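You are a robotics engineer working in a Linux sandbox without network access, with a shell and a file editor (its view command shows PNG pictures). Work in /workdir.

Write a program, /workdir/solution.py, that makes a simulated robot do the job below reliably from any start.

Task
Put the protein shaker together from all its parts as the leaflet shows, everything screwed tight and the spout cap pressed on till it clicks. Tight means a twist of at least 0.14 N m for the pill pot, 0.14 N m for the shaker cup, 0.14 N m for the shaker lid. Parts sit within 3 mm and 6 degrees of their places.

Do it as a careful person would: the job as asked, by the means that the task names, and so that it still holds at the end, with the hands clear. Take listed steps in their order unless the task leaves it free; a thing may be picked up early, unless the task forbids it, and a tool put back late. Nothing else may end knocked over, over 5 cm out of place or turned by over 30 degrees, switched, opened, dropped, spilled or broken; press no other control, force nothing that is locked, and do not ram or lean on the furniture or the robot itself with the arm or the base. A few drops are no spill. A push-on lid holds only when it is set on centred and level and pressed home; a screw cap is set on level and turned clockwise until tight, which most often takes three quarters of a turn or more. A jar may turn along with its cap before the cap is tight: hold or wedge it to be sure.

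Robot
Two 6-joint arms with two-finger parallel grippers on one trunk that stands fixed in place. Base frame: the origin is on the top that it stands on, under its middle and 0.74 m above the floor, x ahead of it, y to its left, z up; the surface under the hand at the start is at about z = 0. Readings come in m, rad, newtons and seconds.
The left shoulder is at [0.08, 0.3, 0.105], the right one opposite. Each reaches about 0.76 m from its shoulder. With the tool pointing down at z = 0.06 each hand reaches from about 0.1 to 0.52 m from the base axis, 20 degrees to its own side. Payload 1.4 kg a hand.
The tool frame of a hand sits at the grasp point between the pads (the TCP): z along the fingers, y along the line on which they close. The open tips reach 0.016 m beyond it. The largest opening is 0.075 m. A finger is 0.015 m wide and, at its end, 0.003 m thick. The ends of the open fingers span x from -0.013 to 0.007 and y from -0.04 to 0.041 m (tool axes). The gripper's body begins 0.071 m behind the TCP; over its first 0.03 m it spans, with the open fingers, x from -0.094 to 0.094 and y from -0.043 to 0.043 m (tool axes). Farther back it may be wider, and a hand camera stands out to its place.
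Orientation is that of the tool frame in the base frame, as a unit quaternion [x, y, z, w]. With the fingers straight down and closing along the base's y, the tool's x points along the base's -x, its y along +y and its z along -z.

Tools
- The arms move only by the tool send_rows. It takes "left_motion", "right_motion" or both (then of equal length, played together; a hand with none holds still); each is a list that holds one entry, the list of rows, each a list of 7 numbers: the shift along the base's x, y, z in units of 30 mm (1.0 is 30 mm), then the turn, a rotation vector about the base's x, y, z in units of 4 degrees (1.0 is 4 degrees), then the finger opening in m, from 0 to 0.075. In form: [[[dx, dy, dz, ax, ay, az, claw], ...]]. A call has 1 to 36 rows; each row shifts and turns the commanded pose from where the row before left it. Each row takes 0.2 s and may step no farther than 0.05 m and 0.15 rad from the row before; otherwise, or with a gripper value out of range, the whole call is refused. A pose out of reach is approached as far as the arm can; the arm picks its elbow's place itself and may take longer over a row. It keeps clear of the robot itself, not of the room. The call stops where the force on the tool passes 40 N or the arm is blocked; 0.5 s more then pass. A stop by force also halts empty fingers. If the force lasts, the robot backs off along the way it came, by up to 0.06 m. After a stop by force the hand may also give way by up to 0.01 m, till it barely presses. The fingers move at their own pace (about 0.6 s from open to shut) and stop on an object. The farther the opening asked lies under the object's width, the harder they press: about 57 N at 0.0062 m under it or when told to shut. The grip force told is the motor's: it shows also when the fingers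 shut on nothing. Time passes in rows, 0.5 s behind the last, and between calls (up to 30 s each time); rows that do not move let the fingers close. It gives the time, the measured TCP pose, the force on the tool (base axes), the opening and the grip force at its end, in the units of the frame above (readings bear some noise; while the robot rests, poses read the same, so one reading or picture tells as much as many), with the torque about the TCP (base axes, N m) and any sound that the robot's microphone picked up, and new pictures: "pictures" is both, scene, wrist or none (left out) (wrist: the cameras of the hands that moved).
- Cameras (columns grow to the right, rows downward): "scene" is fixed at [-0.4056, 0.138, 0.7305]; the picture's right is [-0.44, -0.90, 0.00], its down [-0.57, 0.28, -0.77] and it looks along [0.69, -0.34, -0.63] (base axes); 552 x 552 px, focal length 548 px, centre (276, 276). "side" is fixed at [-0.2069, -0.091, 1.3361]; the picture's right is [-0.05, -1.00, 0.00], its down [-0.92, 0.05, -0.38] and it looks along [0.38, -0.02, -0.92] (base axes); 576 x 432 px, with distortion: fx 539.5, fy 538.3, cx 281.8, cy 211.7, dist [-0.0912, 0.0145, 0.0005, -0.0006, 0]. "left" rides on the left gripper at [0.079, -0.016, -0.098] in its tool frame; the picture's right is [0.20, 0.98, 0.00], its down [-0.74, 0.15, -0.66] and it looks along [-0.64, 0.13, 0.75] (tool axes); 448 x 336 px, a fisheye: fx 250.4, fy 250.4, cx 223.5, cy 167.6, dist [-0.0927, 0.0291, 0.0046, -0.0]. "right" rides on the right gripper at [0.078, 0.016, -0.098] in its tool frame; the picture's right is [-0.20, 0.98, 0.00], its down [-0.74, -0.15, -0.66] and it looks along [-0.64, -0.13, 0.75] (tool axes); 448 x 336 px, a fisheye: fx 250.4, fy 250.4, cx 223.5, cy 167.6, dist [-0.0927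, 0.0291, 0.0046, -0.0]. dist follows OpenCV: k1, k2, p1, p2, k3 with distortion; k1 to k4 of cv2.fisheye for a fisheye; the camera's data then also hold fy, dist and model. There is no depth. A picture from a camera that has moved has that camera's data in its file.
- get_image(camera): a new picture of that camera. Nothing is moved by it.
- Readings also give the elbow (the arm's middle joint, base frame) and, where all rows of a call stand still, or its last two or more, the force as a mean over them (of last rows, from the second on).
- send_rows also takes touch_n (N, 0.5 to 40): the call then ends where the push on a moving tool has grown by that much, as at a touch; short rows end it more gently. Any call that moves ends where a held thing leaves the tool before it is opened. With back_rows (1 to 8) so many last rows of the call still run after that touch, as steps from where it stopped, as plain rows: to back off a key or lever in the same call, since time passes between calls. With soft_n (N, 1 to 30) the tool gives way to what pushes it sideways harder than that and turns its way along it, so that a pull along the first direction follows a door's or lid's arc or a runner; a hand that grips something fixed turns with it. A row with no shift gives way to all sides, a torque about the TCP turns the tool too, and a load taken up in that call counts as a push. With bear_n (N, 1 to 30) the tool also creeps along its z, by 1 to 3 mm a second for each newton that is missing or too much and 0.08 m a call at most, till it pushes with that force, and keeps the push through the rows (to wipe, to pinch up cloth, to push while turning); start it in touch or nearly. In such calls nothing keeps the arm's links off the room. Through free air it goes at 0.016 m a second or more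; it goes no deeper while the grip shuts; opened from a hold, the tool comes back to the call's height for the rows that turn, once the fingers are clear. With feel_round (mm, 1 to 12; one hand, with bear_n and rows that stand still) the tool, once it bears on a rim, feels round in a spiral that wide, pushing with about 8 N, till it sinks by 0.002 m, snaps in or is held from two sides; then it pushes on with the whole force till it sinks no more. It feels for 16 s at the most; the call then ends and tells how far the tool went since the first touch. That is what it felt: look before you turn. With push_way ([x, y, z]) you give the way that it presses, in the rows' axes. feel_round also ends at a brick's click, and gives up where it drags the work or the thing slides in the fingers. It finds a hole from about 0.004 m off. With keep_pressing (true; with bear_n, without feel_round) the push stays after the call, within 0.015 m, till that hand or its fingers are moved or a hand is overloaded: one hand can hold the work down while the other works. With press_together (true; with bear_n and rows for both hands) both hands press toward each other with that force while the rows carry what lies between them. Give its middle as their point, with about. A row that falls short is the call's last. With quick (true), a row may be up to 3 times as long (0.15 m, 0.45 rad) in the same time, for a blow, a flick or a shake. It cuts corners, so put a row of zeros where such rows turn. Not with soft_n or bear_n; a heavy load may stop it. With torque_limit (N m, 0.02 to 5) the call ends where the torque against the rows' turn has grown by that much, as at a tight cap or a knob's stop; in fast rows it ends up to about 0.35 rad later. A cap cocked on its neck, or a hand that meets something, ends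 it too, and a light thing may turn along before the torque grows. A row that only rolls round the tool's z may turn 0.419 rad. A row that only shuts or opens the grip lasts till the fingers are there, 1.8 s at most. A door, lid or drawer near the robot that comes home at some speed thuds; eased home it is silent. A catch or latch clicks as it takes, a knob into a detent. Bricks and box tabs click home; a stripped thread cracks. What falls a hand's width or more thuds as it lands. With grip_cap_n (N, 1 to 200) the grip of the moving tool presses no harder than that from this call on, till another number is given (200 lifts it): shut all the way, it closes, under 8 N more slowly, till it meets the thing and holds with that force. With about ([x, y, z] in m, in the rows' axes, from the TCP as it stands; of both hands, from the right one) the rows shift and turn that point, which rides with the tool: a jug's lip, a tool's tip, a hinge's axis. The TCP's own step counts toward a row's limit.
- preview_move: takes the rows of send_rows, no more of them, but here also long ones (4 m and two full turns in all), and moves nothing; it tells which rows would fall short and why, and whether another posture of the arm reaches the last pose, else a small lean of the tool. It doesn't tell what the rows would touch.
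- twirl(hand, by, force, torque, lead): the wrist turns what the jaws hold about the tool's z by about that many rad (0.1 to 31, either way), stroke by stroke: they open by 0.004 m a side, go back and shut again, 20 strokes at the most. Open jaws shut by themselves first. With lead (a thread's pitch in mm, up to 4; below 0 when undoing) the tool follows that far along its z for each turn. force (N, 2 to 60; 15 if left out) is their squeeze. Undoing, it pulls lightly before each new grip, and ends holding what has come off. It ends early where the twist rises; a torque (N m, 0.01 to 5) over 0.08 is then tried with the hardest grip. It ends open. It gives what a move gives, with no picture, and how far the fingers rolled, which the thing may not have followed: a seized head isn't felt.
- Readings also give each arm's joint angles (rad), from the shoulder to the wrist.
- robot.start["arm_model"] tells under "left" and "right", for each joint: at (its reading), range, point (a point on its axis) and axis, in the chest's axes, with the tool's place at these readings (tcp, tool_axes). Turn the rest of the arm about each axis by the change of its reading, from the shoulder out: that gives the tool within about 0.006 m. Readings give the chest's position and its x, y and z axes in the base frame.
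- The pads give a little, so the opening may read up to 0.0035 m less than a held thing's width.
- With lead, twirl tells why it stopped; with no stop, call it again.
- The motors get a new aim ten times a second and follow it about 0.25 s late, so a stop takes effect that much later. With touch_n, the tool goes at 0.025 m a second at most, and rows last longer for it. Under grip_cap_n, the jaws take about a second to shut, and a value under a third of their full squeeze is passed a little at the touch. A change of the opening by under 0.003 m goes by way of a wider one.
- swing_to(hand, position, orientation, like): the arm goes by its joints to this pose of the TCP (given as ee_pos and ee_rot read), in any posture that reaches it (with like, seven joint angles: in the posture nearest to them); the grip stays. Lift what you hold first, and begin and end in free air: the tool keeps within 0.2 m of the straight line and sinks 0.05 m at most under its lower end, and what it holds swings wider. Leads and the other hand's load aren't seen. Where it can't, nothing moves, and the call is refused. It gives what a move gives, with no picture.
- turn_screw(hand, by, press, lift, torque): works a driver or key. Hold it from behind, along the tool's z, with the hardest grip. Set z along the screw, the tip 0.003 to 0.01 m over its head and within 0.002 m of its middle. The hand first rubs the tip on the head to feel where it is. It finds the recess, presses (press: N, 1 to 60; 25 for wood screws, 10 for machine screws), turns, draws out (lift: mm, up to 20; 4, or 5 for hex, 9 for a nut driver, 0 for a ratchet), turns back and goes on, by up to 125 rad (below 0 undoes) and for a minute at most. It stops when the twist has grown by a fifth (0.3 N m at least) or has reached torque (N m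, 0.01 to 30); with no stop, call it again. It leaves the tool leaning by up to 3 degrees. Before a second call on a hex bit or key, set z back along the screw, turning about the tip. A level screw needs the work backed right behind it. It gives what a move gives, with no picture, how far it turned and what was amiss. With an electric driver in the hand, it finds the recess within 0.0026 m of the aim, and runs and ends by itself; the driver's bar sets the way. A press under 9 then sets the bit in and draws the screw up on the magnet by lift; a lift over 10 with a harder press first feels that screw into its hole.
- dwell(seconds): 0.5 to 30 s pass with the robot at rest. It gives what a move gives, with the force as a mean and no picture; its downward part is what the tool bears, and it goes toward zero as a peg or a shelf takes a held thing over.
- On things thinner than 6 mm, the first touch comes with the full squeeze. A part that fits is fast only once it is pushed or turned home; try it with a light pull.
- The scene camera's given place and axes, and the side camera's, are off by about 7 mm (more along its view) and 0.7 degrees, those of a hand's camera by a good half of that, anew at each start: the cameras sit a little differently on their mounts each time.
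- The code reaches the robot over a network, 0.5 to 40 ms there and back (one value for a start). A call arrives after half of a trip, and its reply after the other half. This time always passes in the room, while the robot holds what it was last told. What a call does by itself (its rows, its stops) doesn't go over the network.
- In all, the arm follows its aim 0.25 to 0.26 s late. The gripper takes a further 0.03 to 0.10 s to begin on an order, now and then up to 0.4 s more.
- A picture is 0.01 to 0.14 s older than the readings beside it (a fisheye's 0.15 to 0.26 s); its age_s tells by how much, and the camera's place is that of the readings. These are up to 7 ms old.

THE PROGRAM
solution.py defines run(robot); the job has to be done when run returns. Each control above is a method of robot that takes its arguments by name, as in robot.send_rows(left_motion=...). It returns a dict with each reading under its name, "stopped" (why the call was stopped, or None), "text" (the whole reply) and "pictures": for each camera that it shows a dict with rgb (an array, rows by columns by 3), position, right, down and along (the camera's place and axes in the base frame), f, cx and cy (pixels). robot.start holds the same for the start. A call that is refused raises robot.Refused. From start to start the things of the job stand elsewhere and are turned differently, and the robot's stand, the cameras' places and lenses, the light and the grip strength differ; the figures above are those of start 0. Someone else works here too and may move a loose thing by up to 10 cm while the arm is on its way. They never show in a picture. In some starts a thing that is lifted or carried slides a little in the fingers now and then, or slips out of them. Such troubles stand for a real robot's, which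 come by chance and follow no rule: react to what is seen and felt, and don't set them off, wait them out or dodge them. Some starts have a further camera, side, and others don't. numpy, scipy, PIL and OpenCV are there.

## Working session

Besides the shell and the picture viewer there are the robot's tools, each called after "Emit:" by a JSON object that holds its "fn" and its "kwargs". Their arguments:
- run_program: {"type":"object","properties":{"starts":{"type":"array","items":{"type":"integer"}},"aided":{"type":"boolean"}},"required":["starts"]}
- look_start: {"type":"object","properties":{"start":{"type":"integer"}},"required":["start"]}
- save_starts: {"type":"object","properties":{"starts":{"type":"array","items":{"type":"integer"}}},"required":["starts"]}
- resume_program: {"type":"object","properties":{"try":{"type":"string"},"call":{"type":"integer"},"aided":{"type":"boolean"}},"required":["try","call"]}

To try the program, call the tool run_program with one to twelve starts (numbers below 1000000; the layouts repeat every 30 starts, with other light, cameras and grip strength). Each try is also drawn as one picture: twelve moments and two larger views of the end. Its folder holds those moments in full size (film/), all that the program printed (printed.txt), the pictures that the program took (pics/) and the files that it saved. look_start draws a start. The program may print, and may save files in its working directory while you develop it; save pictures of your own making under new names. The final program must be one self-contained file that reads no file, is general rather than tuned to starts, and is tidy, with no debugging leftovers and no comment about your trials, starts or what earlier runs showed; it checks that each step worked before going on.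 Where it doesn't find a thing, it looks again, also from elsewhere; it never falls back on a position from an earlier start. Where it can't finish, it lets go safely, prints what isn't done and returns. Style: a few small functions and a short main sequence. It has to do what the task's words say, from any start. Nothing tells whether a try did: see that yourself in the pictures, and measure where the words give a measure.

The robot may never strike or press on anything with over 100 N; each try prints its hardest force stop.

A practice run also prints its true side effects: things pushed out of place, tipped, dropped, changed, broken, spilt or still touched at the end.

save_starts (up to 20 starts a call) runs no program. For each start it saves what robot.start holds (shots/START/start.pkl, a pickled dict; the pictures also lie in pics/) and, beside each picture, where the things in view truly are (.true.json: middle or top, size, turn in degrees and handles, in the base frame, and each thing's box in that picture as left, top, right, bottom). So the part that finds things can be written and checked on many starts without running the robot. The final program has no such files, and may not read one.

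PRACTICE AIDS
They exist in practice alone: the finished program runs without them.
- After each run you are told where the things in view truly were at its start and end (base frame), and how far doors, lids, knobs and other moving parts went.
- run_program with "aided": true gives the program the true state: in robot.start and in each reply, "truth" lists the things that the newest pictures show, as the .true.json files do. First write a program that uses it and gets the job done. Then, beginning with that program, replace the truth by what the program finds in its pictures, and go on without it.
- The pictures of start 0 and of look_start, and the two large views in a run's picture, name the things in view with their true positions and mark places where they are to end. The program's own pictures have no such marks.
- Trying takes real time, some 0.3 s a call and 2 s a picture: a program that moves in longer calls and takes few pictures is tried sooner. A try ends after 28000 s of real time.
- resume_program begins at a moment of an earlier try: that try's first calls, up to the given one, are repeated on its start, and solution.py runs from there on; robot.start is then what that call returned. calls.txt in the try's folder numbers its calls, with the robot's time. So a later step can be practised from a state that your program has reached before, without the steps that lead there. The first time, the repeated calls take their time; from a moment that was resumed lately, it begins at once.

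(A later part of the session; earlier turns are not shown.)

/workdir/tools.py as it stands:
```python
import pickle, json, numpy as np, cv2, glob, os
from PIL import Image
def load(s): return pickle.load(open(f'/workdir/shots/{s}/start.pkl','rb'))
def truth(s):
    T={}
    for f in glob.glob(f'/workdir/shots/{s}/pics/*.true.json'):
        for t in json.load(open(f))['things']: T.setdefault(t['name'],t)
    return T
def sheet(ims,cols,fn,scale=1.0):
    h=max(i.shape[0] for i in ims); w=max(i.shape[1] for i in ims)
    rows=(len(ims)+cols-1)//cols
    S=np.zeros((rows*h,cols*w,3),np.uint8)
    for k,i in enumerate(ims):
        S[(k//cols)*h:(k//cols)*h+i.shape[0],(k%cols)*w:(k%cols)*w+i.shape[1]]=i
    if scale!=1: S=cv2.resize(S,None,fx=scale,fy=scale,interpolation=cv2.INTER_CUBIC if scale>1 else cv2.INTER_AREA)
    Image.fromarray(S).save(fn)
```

View /workdir/v/side0.png

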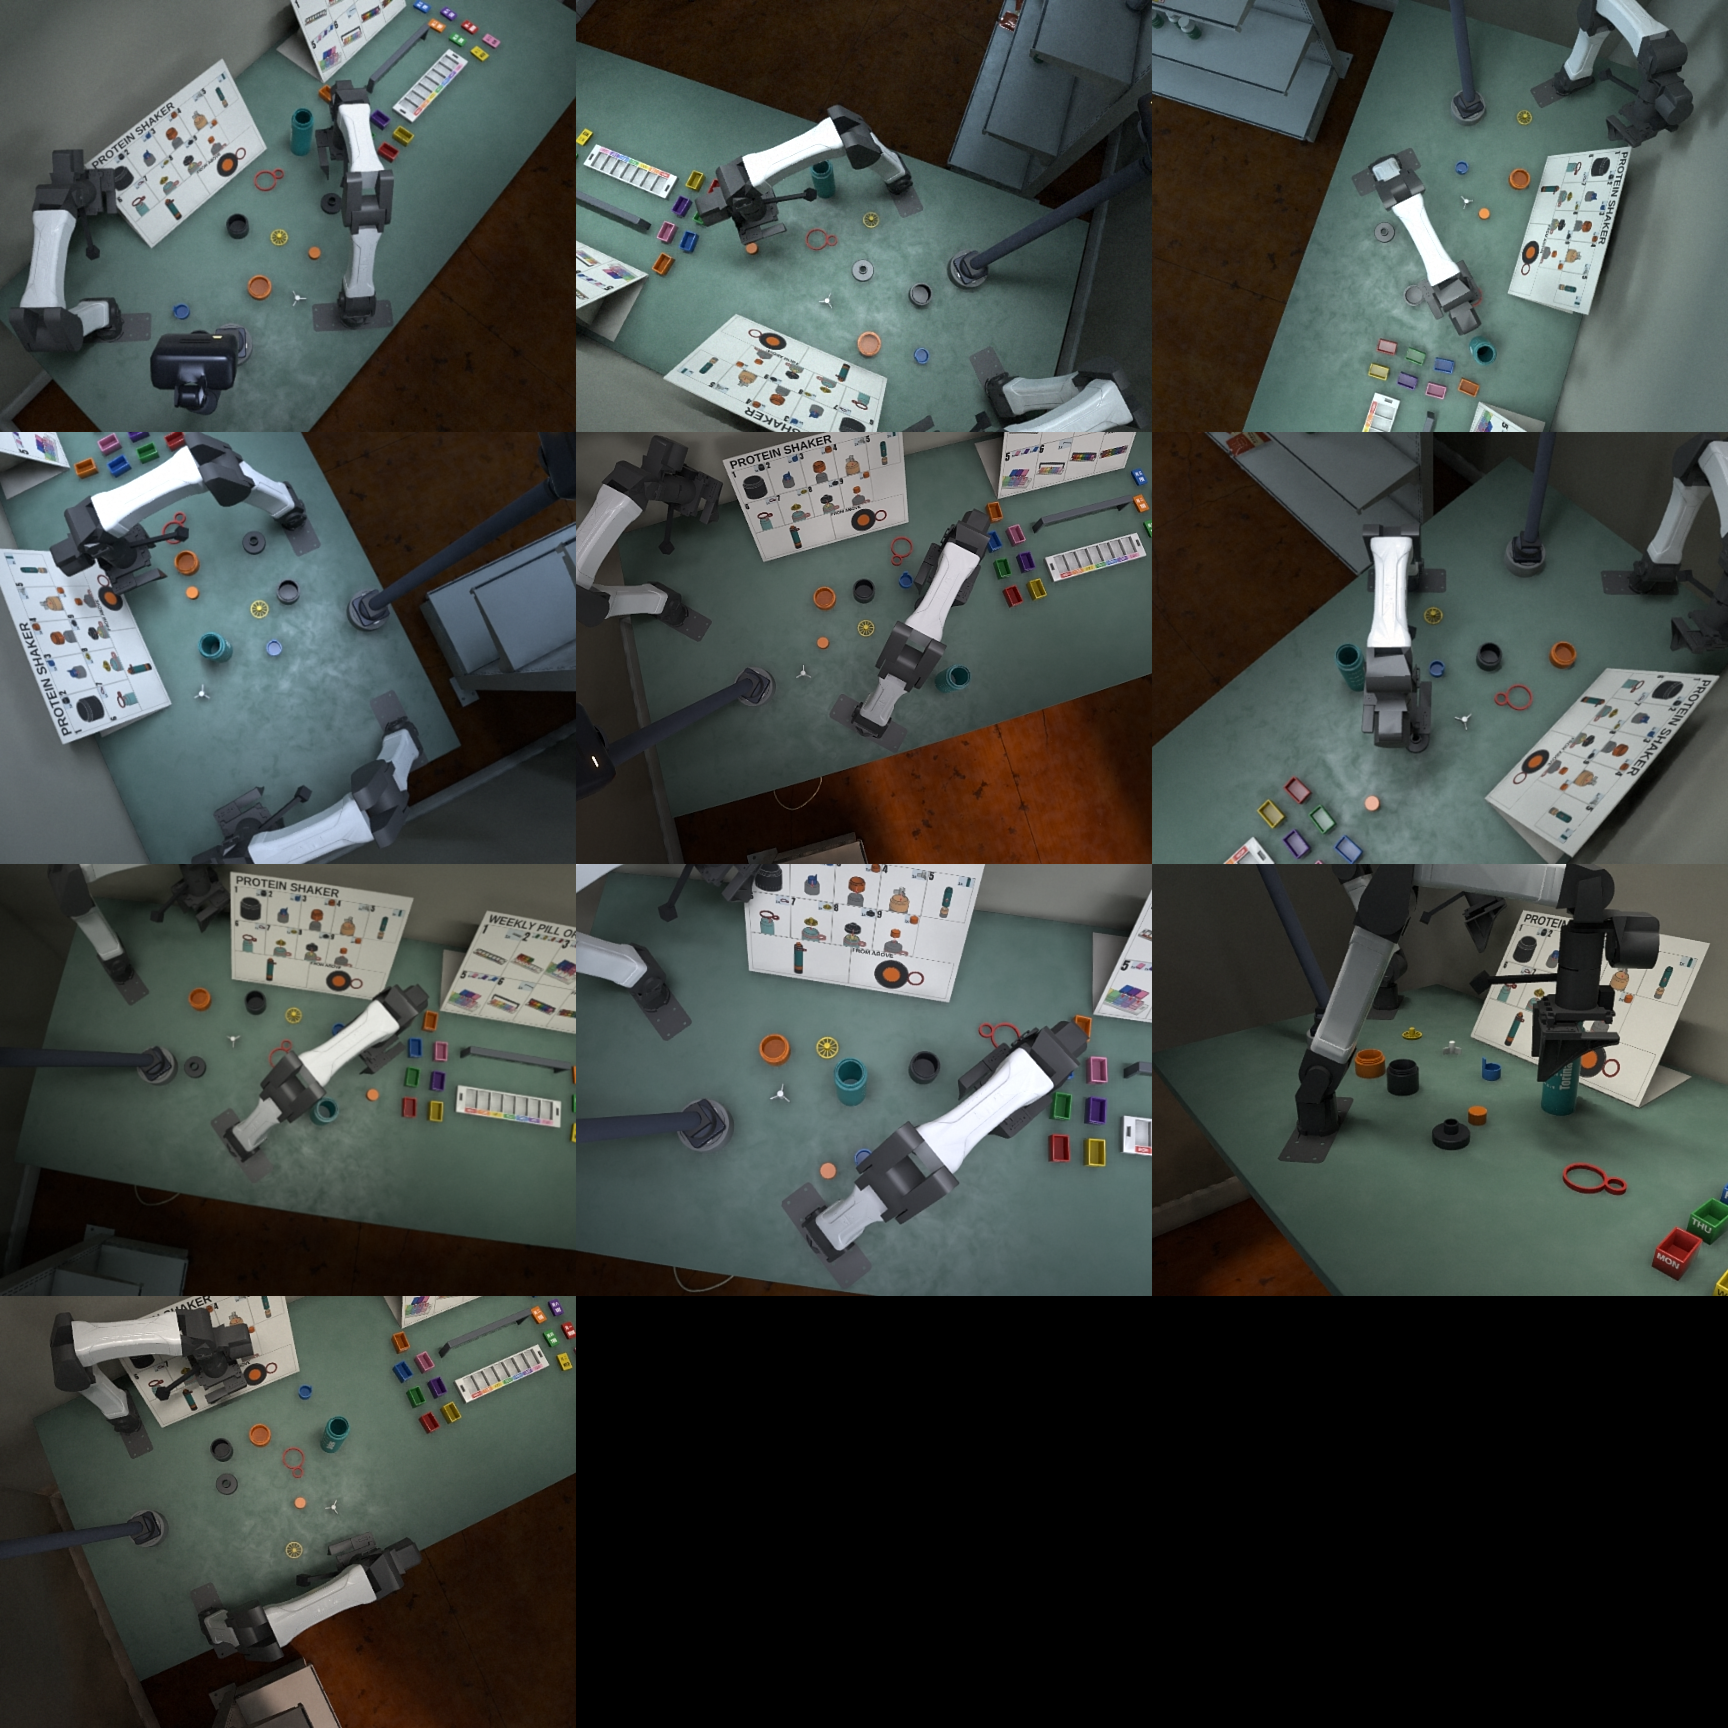

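View /workdir/v/scene0.png

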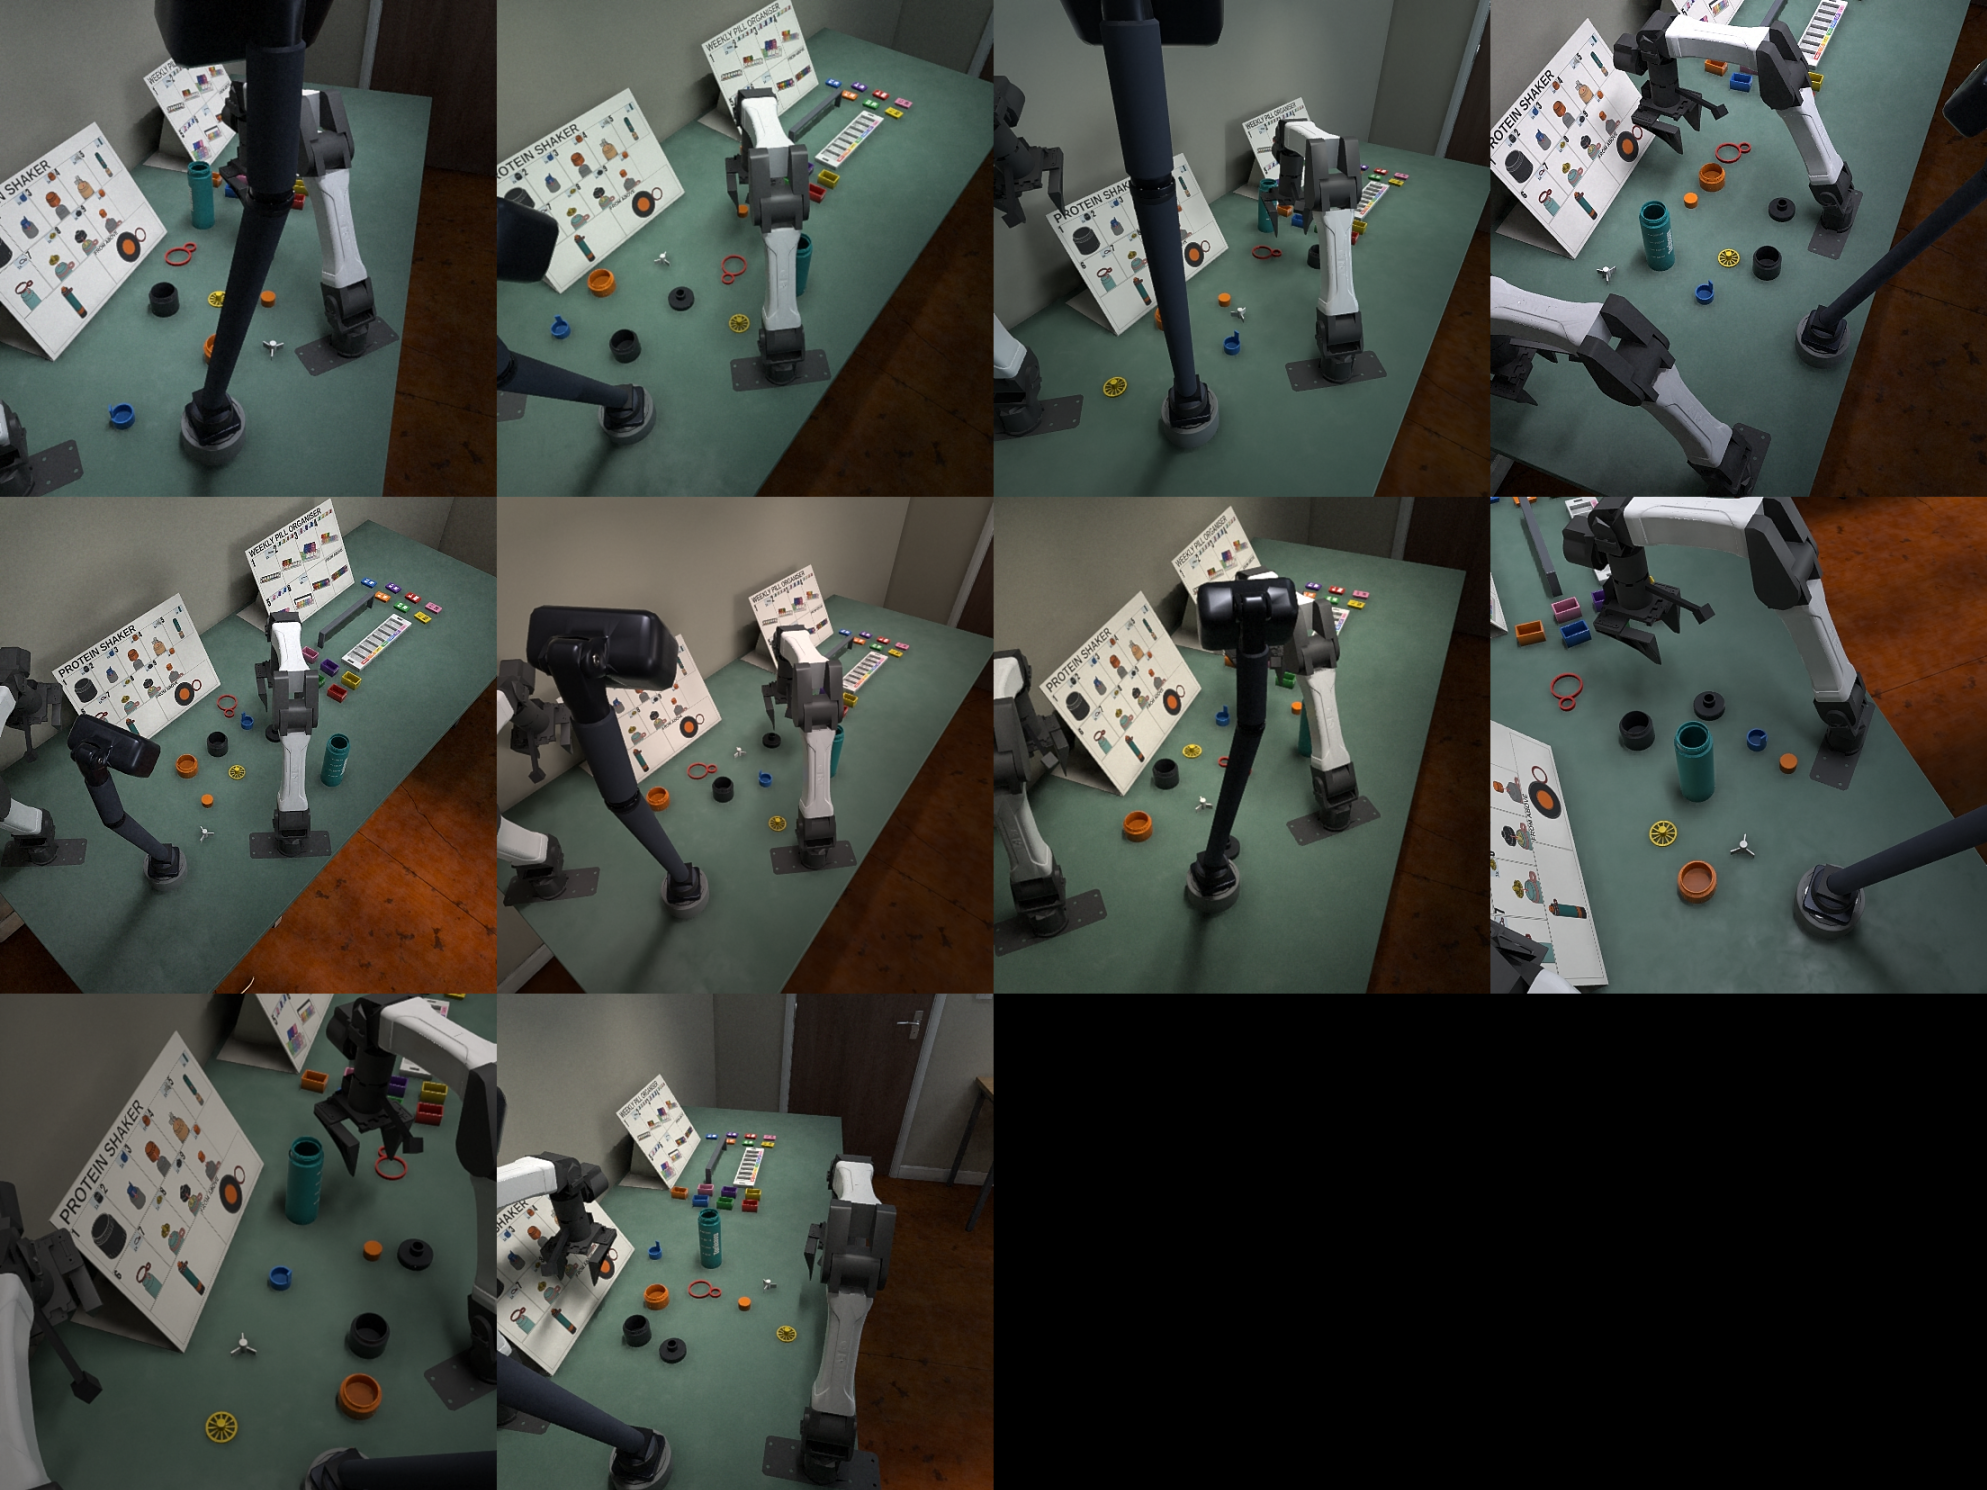

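```bash
cd /workdir; python3 -c "
from tools import *
sheet([load(s)['pictures']['side']['rgb'] for s in range(10,30)],5,f'v/side1.png',0.66)
"
```

```text
(no output)
```

View /workdir/v/side1.png

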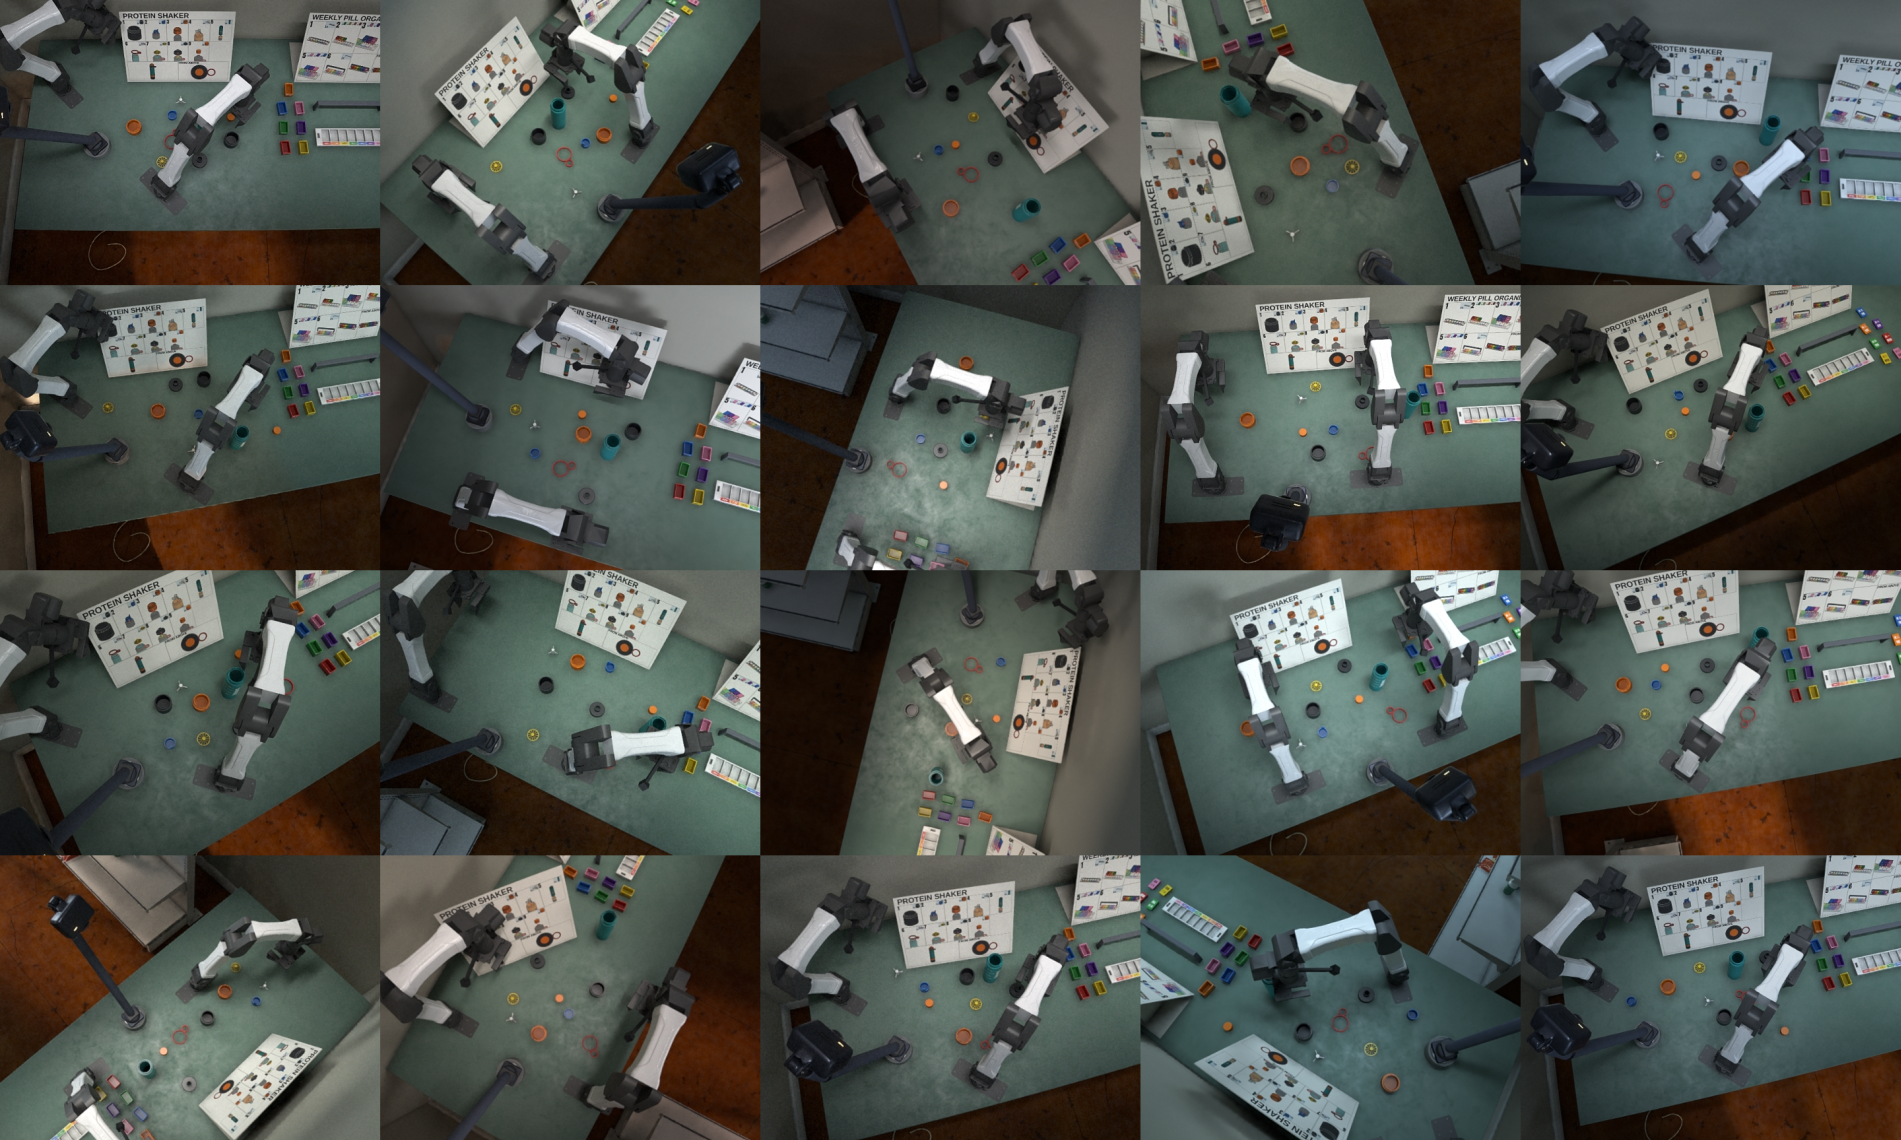

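```bash
cd /workdir; python3 -c "
from tools import *
a=load(7)['pictures']['side']['rgb'][0:150,160:420]
b=load(8)['pictures']['scene']['rgb'][30:400,40:310]
a=cv2.resize(a,None,fx=5,fy=5,interpolation=cv2.INTER_LANCZOS4)
b=cv2.resize(np.clip(b*1.6,0,255).astype(np.uint8),None,fx=3,fy=3,interpolation=cv2.INTER_LANCZOS4)
Image.fromarray(a).save('v/a.png');Image.fromarray(b).save('v/b.png')
"
```

```text
(no output)
```

View /workdir/v/a.png

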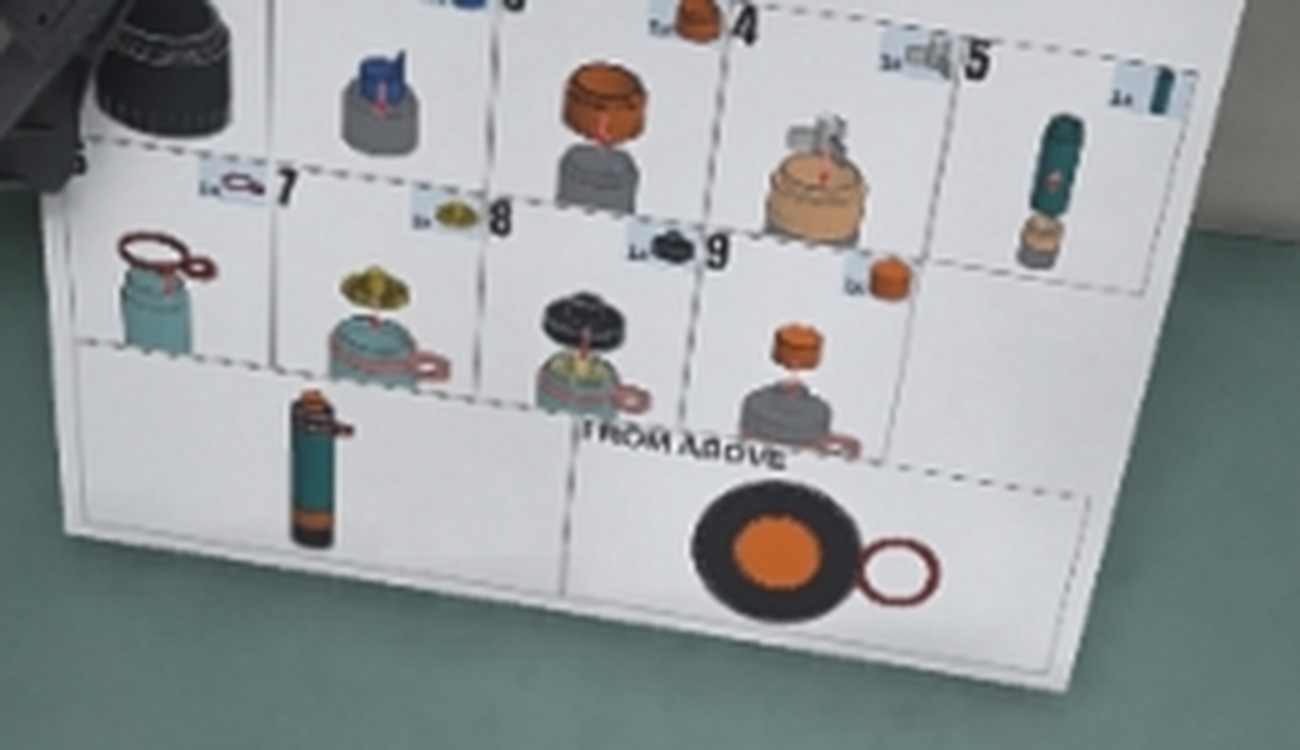

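```bash
cd /workdir
cat > solution.py <<'E'
import numpy as np, pickle
from scipy.spatial.transform import Rotation as Rot
LOG=[]
def pose(r,h): return np.array(r[h+'_ee_pos']),Rot.from_quat(r[h+'_ee_rot'])
def ori(az,tilt):
    return Rot.from_euler('z',az,degrees=True)*Rot.from_euler('y',180-tilt,degrees=True)
def run(robot):
    st={'r':robot.start}
    h='right'
    cmd=list(pose(robot.start,h))
    print([a for a in dir(robot) if not a.startswith('_')], list(robot.start))
    def go(p,R,w=0.075,pic=None,step=0.03,hold=2):
        d=np.array(p)-cmd[0]; rv=(R*cmd[1].inv()).as_rotvec()
        n=int(max(1,np.ceil(np.linalg.norm(d)/step),np.ceil(np.linalg.norm(rv)/0.12)))
        rows=[list(d/n/0.03)+list(np.degrees(rv)/n/4)+[w]]*n+[[0]*6+[w]]*hold
        kw={h+'_motion':[rows]}
        if pic: kw['pictures']=pic
        r=robot.send_rows(**kw)
        cmd[0]=np.array(p,float);cmd[1]=R
        q,Q=pose(r,h)
        print('t',r['time'],'err',np.round((q-cmd[0])*1e3,1),np.round(np.degrees((Q*R.inv()).as_rotvec()),1),'F',r[h+'_force'],r[h+'_ft_torque'],r['stopped'],r[h+'_joint angles'])
        LOG.append(r); return r
    r=go(cmd[0],cmd[1]); print(r['text']); print(list(r))
    go(cmd[0],cmd[1]);go(cmd[0],cmd[1])
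    print(robot.preview_move(right_motion=[[[0,0,1,0,0,0,0.075]]*6])['text'])
    go([0.36,-0.28,0.16],ori(0,0),pic='wrist')
    for k in range(4): go(cmd[0]+[0.001,0,0],cmd[1])
    for k in range(6): go(cmd[0]-[0.001,0,0],cmd[1])
    T={t['name']:np.array(t['centre']) for t in robot.start['truth']} if isinstance(robot.start['truth'],list) else {t['name']:np.array(t['centre']) for t in robot.start['truth']['things']}
    for n,z in [('shaker lid',0.07),('spout cap',0.06),('mixing grid',0.06),('powder pot',0.09),('carry loop',0.06),('pill pot',0.08),('pill divider',0.07)]:
        c=T[n]; az=np.degrees(np.arctan2(c[1]+0.3,c[0]-0.06))
        u=np.array([np.cos(np.radians(az)),np.sin(np.radians(az)),0])
        go([cmd[0][0],cmd[0][1],0.12],cmd[1])
        p=c-0.0*u
        go([p[0],p[1],0.12],ori(az,0))
        go([p[0],p[1],z],ori(az,0),pic='both' if n=='mixing grid' else 'wrist')
    go([cmd[0][0],cmd[0][1],0.14],cmd[1])
    go([0.30,-0.12,0.2],ori(45,40),pic='wrist')
    go([0.33,-0.05,0.22],ori(42,65),pic='both')
    print(LOG[-1]['text'])
    pickle.dump(LOG,open('log.pkl','wb'))
E
```

```text
(no output)
```

Emit:
{"fn": "run_program", "kwargs": {"starts": [0], "aided": true}}

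```text
start 0: the program ran to its end; ended at 52 s after 39 calls; force stops 0; side effects: none; picture: runs/003_start0/film.png
truly, at the start (base frame, m): powder pot middle [0.306, -0.023, 0.025], turned 176.0 degrees; powder scoop middle [0.09, 0.122, 0.022], turned 77.0 degrees; pill divider middle [0.113, -0.162, 0.012], turned -63.0 degrees; carry loop middle [0.449, -0.112, 0.004], turned -62.0 degrees; mixing grid middle [0.276, -0.129, 0.01], turned -45.0 degrees; pill pot middle [0.14, -0.072, 0.019], turned -137.0 degrees; shaker cup middle [0.544, -0.204, 0.081], turned 151.0 degrees; shaker lid middle [0.363, -0.274, 0.016], turned -121.0 degrees; spout cap middle [0.225, -0.217, 0.01], turned 156.0 degrees; red day pod middle [0.508, -0.446, 0.014], turned -41.0 degrees; green day pod middle [0.566, -0.388, 0.014], turned -48.0 degrees; blue day pod middle [0.624, -0.33, 0.014], turned -39.0 degrees; leaflet middle [0.475, 0.112, 0.133], turned -48.0 degrees; yellow day pod middle [0.558, -0.496, 0.014], turned -43.0 degrees; purple day pod middle [0.616, -0.438, 0.014], turned -47.0 degrees; pink day pod middle [0.674, -0.38, 0.014], turned -42.0 degrees
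truly, at the end (base frame, m): powder pot middle [0.306, -0.023, 0.025], turned 176.0 degrees; powder scoop middle [0.09, 0.122, 0.022], turned 77.0 degrees; pill divider middle [0.113, -0.162, 0.012], turned -63.0 degrees; carry loop middle [0.449, -0.112, 0.004], turned -62.0 degrees; mixing grid middle [0.276, -0.129, 0.01], turned -45.0 degrees; pill pot middle [0.14, -0.072, 0.019], turned -137.0 degrees; shaker cup middle [0.544, -0.204, 0.081], turned 151.0 degrees; shaker lid middle [0.363, -0.274, 0.016], turned -121.0 degrees; spout cap middle [0.225, -0.217, 0.01], turned 156.0 degrees; leaflet middle [0.475, 0.112, 0.133], turned -48.0 degrees
 -1. ] [ 0.4 -0.1 -0.2] F [-4.4, -2.8, -1.7] [0.02, -0.02, -0.01] None [0.843, 0.578, 0.0, 1.101, 1.457, 1.567, 0.005]
t 35.9 err [-60.9  51.4  -3.8] [ 1.8 -2.8 10.9] F [4.6, 2.6, 0.6] [0.15, -0.23, -0.03] None [0.632, 0.695, 0.0, 0.913, 1.475, 1.569, -0.01]
t 37.2 err [-72.3  43.1  -2.1] [ 0.1 -0.1 10.9] F [4.3, 3.1, 0.8] [-0.03, 0.0, -0.03] None [0.632, 0.67, 0.0, 1.196, 1.276, 1.569, -0.009]
t 38.5 err [-62.5  49.3  -2.8] [ 1.7 -2.7 10.9] F [-6.1, -4.8, -3.5] [0.19, -0.23, 0.01] None [0.63, 0.686, 0.0, 0.925, 1.477, 1.569, -0.01]
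t 41.7 err [-70.3  43.4  -1.3] [ 0.3  0.1 11.2] F [0.0, 3.0, 1.5] [-0.01, 0.01, 0.05] None [1.518, 0.161, 0.0, 1.677, 1.3, 1.567, 0.089]
t 42.4 err [-70.4  42.8  23.6] [ 0.3  0.1 11.1] F [-0.3, 1.6, 1.7] [-0.03, -0.03, 0.0] None [1.518, 0.161, 0.0, 1.737, 1.239, 1.567, 0.091]
t 43.7 err [-71.8  42.9  21.9] [ 0.2  0.1 11.1] F [1.1, 0.9, -0.5] [0.04, -0.02, 0.05] None [1.524, 0.162, 0.0, 1.583, 1.395, 1.567, 0.096]
t 45.5 err [-71.7  43.6  22. ] [ 0.3  0.1 11.5] F [-0.3, 2.0, 0.0] [0.0, 0.01, 0.01] None [1.62, -0.182, 0.0, 1.922, 1.395, 1.569, 0.215]
t 46.8 err [-71.7  41.   22.9] [ 0.3  0.1 11.2] F [0.1, 0.4, 1.1] [-0.01, 0.0, -0.02] None [1.62, -0.187, 0.0, 2.121, 1.201, 1.569, 0.22]
t 48.3 err [-71.6  41.3  21.8] [ 0.5  0.1 11.1] F [-0.1, -1.8, -1.4] [0.02, 0.01, 0.0] None [1.618, -0.185, 0.0, 1.845, 1.473, 1.569, 0.222]
t 50.6 err [-72.3  43.2  25.3] [-5.1 -5.   8.4] F [-0.1, 0.4, 0.6] [-0.01, -0.02, -0.02] None [1.019, -0.37, 0.0, 1.831, 0.997, 1.723, -0.012]
t 52.4 err [-72.4  43.9  23.1] [-7.5 -6.4  4.9] F [-0.2, -1.4, 1.0] [-0.05, 0.05, 0.03] None [1.15, -0.403, 0.0, 2.058, 0.391, 1.939, -0.007]
time: 52.4
left_ee_pos: [0.3078, 0.2976, 0.1808]
left_ee_rot: [-0.003, 0.969, -0.003, 0.248]
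left_force: [0.3, -0.1, 0.2]
left_mean force: [0.23, 0.22, -0.21]
left_ft_torque: [-0.03, 0.04, 0.01]
left_width: 0.075
left_grasp_force: 0.0
left_joint angles: [0.005, -0.363, 0.0, 1.932, 1.073, 1.569, 0.01]
left_elbow: [-0.0138, 0.3, 0.352]
right_ee_pos: [0.2576, -0.0061, 0.2431]
right_ee_rot: [-0.378, 0.755, 0.145, 0.515]
right_force: [-0.2, -1.4, 1.0]
right_mean force: [0.48, -0.33, 1.16]
right_ft_torque: [-0.05, 0.05, 0.03]
right_width: 0.075
right_grasp_force: 0.1
right_joint angles: [1.15, -0.403, 0.0, 2.058, 0.391, 1.939, -0.007]
right_elbow: [0.026, -0.3761, 0.3479]
right joints allow a turn about the tool's z of: [2.094, -2.094]
chest position: [0.0001, 0.0, 0.1049]
chest axes: [[1.0, 0.0, 0.0], [0.0, 1.0, 0.0], [0.0, 0.0, 1.0]]
```

```bash
cd /workdir/runs/003_start0; ls . pics film; head -c 9000 printed.txt; head -5 calls.txt
```

```text
.:
calls.txt
film
film.png
log.pkl
pics
printed.txt
solution.py

film:
00_0s.png
01_6s.png
02_12s.png
03_18s.png
04_23s.png
05_29s.png
06_29s.png
07_34s.png
08_42s.png
09_47s.png
10_52s.png
11_52s.png

pics:
000_left.json
000_left.png
000_right.json
000_right.png
000_scene.json
000_scene.png
000_side.json
000_side.png
005_right.json
005_right.png
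021_right.json
021_right.png
025_right.json
025_right.png
028_right.json
028_right.png
028_scene.json
028_scene.png
031_right.json
031_right.png
035_right.json
035_right.png
039_right.json
039_right.png
042_right.json
042_right.png
045_right.json
045_right.png
046_right.json
046_right.png
046_scene.json
046_scene.png
['Refused', 'start'] ['stopped', 'text', 'time', 'left_ee_pos', 'left_ee_rot', 'left_force', 'left_ft_torque', 'left_width', 'left_grasp_force', 'left_joint angles', 'left_elbow', 'right_ee_pos', 'right_ee_rot', 'right_force', 'right_ft_torque', 'right_width', 'right_grasp_force', 'right_joint angles', 'right_elbow', 'chest position', 'chest axes', 'truth', 'pictures', 'arm_model']
t 1.2 err [0.  0.1 0. ] [0. 0. 0.] F [0.9, -0.3, 0.1] [0.02, 0.0, 0.0] None [0.003, 0.429, 0.0, 1.346, 1.361, 1.567, 0.009]
time: 1.2
left_ee_pos: [0.3078, 0.2976, 0.1809]
left_ee_rot: [-0.003, 0.969, -0.003, 0.248]
left_force: [-0.5, 0.7, 0.2]
left_mean force: [-0.44, -0.37, 0.14]
left_ft_torque: [0.03, 0.0, -0.03]
left_width: 0.075
left_grasp_force: 0.1
left_joint angles: [0.007, -0.363, 0.0, 1.932, 1.073, 1.569, 0.01]
left_elbow: [-0.0138, 0.3, 0.352]
right_ee_pos: [0.3994, -0.2976, 0.1136]
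right_ee_rot: [0.003, 1.0, 0.002, 0.003]
right_force: [0.9, -0.3, 0.1]
right_mean force: [0.31, 0.21, -0.04]
right_ft_torque: [0.02, 0.0, 0.0]
right_width: 0.075
right_grasp_force: 0.1
right_joint angles: [0.003, 0.429, 0.0, 1.346, 1.361, 1.567, 0.009]
right_elbow: [0.1901, -0.2989, 0.3451]
right joints allow a turn about the tool's z of: [2.094, -2.094]
chest position: [0.0001, 0.0, 0.1049]
chest axes: [[1.0, 0.0, 0.0], [0.0, 1.0, 0.0], [0.0, 0.0, 1.0]]
['stopped', 'text', 'time', 'left_ee_pos', 'left_ee_rot', 'left_force', 'left_mean force', 'left_ft_torque', 'left_width', 'left_grasp_force', 'left_joint angles', 'left_elbow', 'right_ee_pos', 'right_ee_rot', 'right_force', 'right_mean force', 'right_ft_torque', 'right_width', 'right_grasp_force', 'right_joint angles', 'right_elbow', "right joints allow a turn about the tool's z of", 'chest position', 'chest axes', 'truth', 'pictures']
t 2.3 err [0.  0.1 0. ] [0. 0. 0.] F [0.6, -1.0, -0.1] [0.0, 0.01, 0.0] None [0.003, 0.429, 0.0, 1.346, 1.361, 1.567, 0.009]
t 3.4 err [0.  0.1 0. ] [0. 0. 0.] F [-0.1, 0.2, 0.3] [-0.02, -0.03, 0.01] None [0.003, 0.428, 0.0, 1.346, 1.361, 1.567, 0.009]
right hand would fall short: row 2, 3, 4, 5, 6 (row 2: joint 4 at its end (1 is at the shoulder); short by 0.019 m and 0.0 rad; no clear posture reaches the last pose from here; it does with the tool turned by [0.0, -0.524, 0.0] rad about the base axes)
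t 5.0 err [ 0.4  0.9 -0.5] [-0.  -0.2  0.2] F [-1.0, 0.1, -1.2] [0.04, -0.02, 0.02] None [0.061, 0.29, 0.0, 1.354, 1.494, 1.571, 0.058]
t 6.1 err [0.5 0.5 0.5] [ 0.1 -0.5  0.1] F [-3.5, -0.7, -1.0] [0.01, -0.05, -0.03] None [0.059, 0.291, 0.0, 1.347, 1.496, 1.571, 0.058]
t 7.2 err [0.2 0.6 0. ] [-0.  -0.2  0.1] F [-2.7, 0.7, -1.6] [0.04, -0.04, 0.02] None [0.059, 0.297, 0.0, 1.344, 1.496, 1.571, 0.058]
t 8.4 err [0.2 0.6 0. ] [-0.  -0.3  0.1] F [-3.4, 0.2, -2.0] [0.02, 0.0, 0.0] None [0.059, 0.3, 0.0, 1.339, 1.497, 1.571, 0.058]
t 9.5 err [0.2 0.2 0.1] [ 0.1 -0.3  0. ] F [-3.3, -0.4, -2.4] [0.04, -0.01, -0.03] None [0.058, 0.304, 0.0, 1.333, 1.497, 1.571, 0.058]
t 10.6 err [0.4 0.3 0.3] [ 0.  -0.2  0. ] F [0.4, 0.0, -0.1] [0.03, -0.03, -0.02] None [0.058, 0.302, 0.0, 1.335, 1.501, 1.571, 0.058]
t 11.8 err [ 0.  -0.1 -0.3] [0. 0. 0.] F [3.1, 0.6, 1.6] [-0.01, 0.0, -0.04] None [0.058, 0.298, 0.0, 1.342, 1.499, 1.571, 0.058]
t 12.9 err [-0.1 -0.1  0.1] [0. 0. 0.] F [4.0, -0.1, 2.0] [-0.01, 0.02, -0.01] None [0.058, 0.295, 0.0, 1.346, 1.501, 1.571, 0.058]
t 14.0 err [-0.2  0.4 -0.3] [-0.   0.   0.1] F [3.6, -0.1, 1.2] [0.01, 0.02, -0.01] None [0.059, 0.291, 0.0, 1.353, 1.499, 1.571, 0.058]
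t 15.2 err [ 0.5 -0.2  0. ] [0. 0. 0.] F [3.5, 0.4, 1.9] [0.0, 0.04, -0.01] None [0.058, 0.29, 0.0, 1.353, 1.499, 1.571, 0.058]
t 16.3 err [-0.3  0.1 -0.1] [-0.   0.1  0.1] F [1.5, 0.9, -0.5] [0.0, 0.01, -0.01] None [0.058, 0.283, 0.0, 1.361, 1.497, 1.571, 0.058]
t 17.6 err [-0.7 -0.1 -0.7] [0. 0. 0.] F [1.5, 0.7, 1.0] [0.0, 0.03, 0.0] None [0.058, 0.267, 0.0, 1.545, 1.33, 1.571, 0.058]
t 18.8 err [ 0.3 -0.7  0.6] [ 0.1 -0.2 -0.5] F [-2.7, -0.5, -1.2] [0.0, -0.02, -0.02] None [0.082, 0.29, 0.0, 1.51, 1.339, 1.569, 0.005]
t 20.1 err [-0.5  0.4  2.6] [ 0.1 -0.1 -0.3] F [-0.4, -1.0, 0.8] [0.01, 0.02, 0.01] None [0.086, 0.304, 0.0, 1.684, 1.154, 1.569, 0.005]
t 21.4 err [-1.   0.9  0.1] [ 0.1  0.1 -0.2] F [0.0, 0.4, -1.4] [-0.02, -0.03, 0.04] None [0.087, 0.29, 0.0, 1.511, 1.342, 1.569, 0.005]
t 23.3 err [-1.   1.2  0.1] [-0.2  0.3 -0.1] F [2.2, 1.0, 0.8] [0.0, -0.04, 0.0] None [0.471, -0.162, 0.0, 1.995, 1.314, 1.571, 0.007]
t 24.7 err [-1.2  0.5  3.3] [-0.1  0.2 -0.4] F [-0.5, 0.5, 0.8] [-0.01, 0.0, -0.03] None [0.469, -0.136, 0.0, 2.199, 1.08, 1.571, 0.007]
t 26.0 err [-0.5  0.3  0.5] [-0.2  0.2 -0.4] F [0.1, 1.2, -1.5] [0.0, 0.0, 0.0] None [0.466, -0.162, 0.0, 1.993, 1.314, 1.571, 0.005]
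t 27.8 err [-0.3  0.5 -0.8] [ 0.1 -0.1 -0.3] F [1.5, 0.8, 0.0] [-0.01, -0.01, -0.01] None [0.668, 0.178, 0.0, 1.653, 1.307, 1.569, 0.005]
t 29.1 err [-0.8 -0.4  0.4] [ 0.1 -0.1 -0.3] F [-0.7, -1.0, 0.8] [0.0, 0.0, -0.01] None [0.668, 0.204, 0.0, 1.859, 1.075, 1.569, 0.005]
t 30.4 err [-0.1  0.4  0.1] [ 0.1  0.  -0.3] F [0.4, 0.2, -1.6] [0.01, -0.02, 0.01] None [0.668, 0.18, 0.0, 1.649, 1.312, 1.569, 0.003]
t 32.2 err [-0.6  1.2  0.8] [ 0.4 -0.1 -0.4] F [-2.7, -3.8, -1.7] [0.0, 0.0, -0.04] None [0.846, 0.572, 0.0, 1.101, 1.459, 1.567, 0.007]
t 33.3 err [-1.1 -0.2 -1. ] [ 0.   0.3 -0.2] F [2.3, 3.0, 0.2] [0.01, 0.0, 0.0] None [0.845, 0.569, 0.0, 1.236, 1.34, 1.567, 0.005]
t 34.4 err [ 0.4  0.9 -1. ] [ 0.4 -0.1 -0.2] F [-4.4, -2.8, -1.7] [0.02, -0.02, -0.01] None [0.843, 0.578, 0.0, 1.101, 1.457, 1.567, 0.005]
t 35.9 err [-60.9  51.4  -3.8] [ 1.8 -2.8 10.9] F [4.6, 2.6, 0.6] [0.15, -0.23, -0.03] None [0.632, 0.695, 0.0, 0.913, 1.475, 1.569, -0.01]
t 37.2 err [-72.3  43.1  -2.1] [ 0.1 -0.1 10.9] F [4.3, 3.1, 0.8] [-0.03, 0.0, -0.03] None [0.632, 0.67, 0.0, 1.196, 1.276, 1.569, -0.009]
t 38.5 err [-62.5  49.3  -2.8] [ 1.7 -2.7 10.9] F [-6.1, -4.8, -3.5] [0.19, -0.23, 0.01] None [0.63, 0.686, 0.0, 0.925, 1.477, 1.569, -0.01]
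t 41.7 err [-70.3  43.4  -1.3] [ 0.3  0.1 11.2] F [0.0, 3.0, 1.5] [-0.01, 0.01, 0.05] None [1.518, 0.161, 0.0, 1.677, 1.3, 1.567, 0.089]
t 42.4 err [-70.4  42.8  23.6] [ 0.3  0.1 11.1] F [-0.3, 1.6, 1.7] [-0.03, -0.03, 0.0] None [1.518, 0.161, 0.0, 1.737, 1.239, 1.567, 0.091]
t 43.7 err [-71.8  42.9  21.9] [ 0.2  0.1 11.1] F [1.1, 0.9, -0.5] [0.04, -0.02, 0.05] None [1.524, 0.162, 0.0, 1.583, 1.395, 1.567, 0.096]
t 45.5 err [-71.7  43.6  22. ] [ 0.3  0.1 11.5] F [-0.3, 2.0, 0.0] [0.0, 0.01, 0.01] None [1.62, -0.182, 0.0, 1.922, 1.395, 1.569, 0.215]
t 46.8 err [-71.7  41.   22.9] [ 0.3  0.1 11.2] F [0.1, 0.4, 1.1] [-0.01, 0.0, -0.02] None [1.62, -0.187, 0.0, 2.121, 1.201, 1.569, 0.22]
t 48.3 err [-71.6  41.3  21.8] [ 0.5  0.1 11.1] F [-0.1, -1.8, -1.4] [0.02, 0.01, 0.0] None [1.618, -0.185, 0.0, 1.845, 1.473, 1.569, 0.222]
t 50.6 err [-72.3  43.2  25.3] [-5.1 -5.   8.4] F [-0.1, 0.4, 0.6] [-0.01, -0.02, -0.02] None [1.019, -0.37, 0.0, 1.831, 0.997, 1.723, -0.012]
t 52.4 err [-72.4  43.9  23.1] [-7.5 -6.4  4.9] F [-0.2, -1.4, 1.0] [-0.05, 0.05, 0.03] None [1.15, -0.403, 0.0, 2.058, 0.391, 1.939, -0.007]
time: 52.4
left_ee_pos: [0.3078, 0.2976, 0.1808]
left_ee_rot: [-0.003, 0.969, -0.003, 0.248]
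left_force: [0.3, -0.1, 0.2]
left_mean force: [0.23, 0.22, -0.21]
left_ft_torque: [-0.03, 0.04, 0.01]
left_width: 0.075
left_grasp_force: 0.0
left_joint angles: [0.005, -0.363, 0.0, 1.932, 1.073, 1.569, 0.01]
left_elbow: [-0.0138, 0.3, 0.352]
right_ee_pos: [0.2576, -0.0061, 0.2431]
right_ee_rot: [-0.378, 0.755, 0.145, 0.515]
right_force: [-0.2, -1.4, 1.0]
right_mean force: [0.48, -0.33, 1.16]
right_ft_torque: [-0.05, 0.05, 0.03]
right_width: 0.075
right_grasp_force: 0.1
right_joint angles: [1.15, -0.403, 0.0, 2.058, 0.391, 1.939, -0.007]
right_elbow: [0.026, -0.3761, 0.3479]
right joints allow a turn about the tool's z of: [2.094, -2.094]
chest position: [0.0001, 0.0, 0.1049]
chest axes: [[1.0, 0.0, 0.0], [0.0, 1.0, 0.0], [0.0, 0.0, 1.0]]
1 1.2 s send_rows
2 2.3 s send_rows
3 3.4 s send_rows
4 3.4 s preview_move
5 5.0 s send_rows
```

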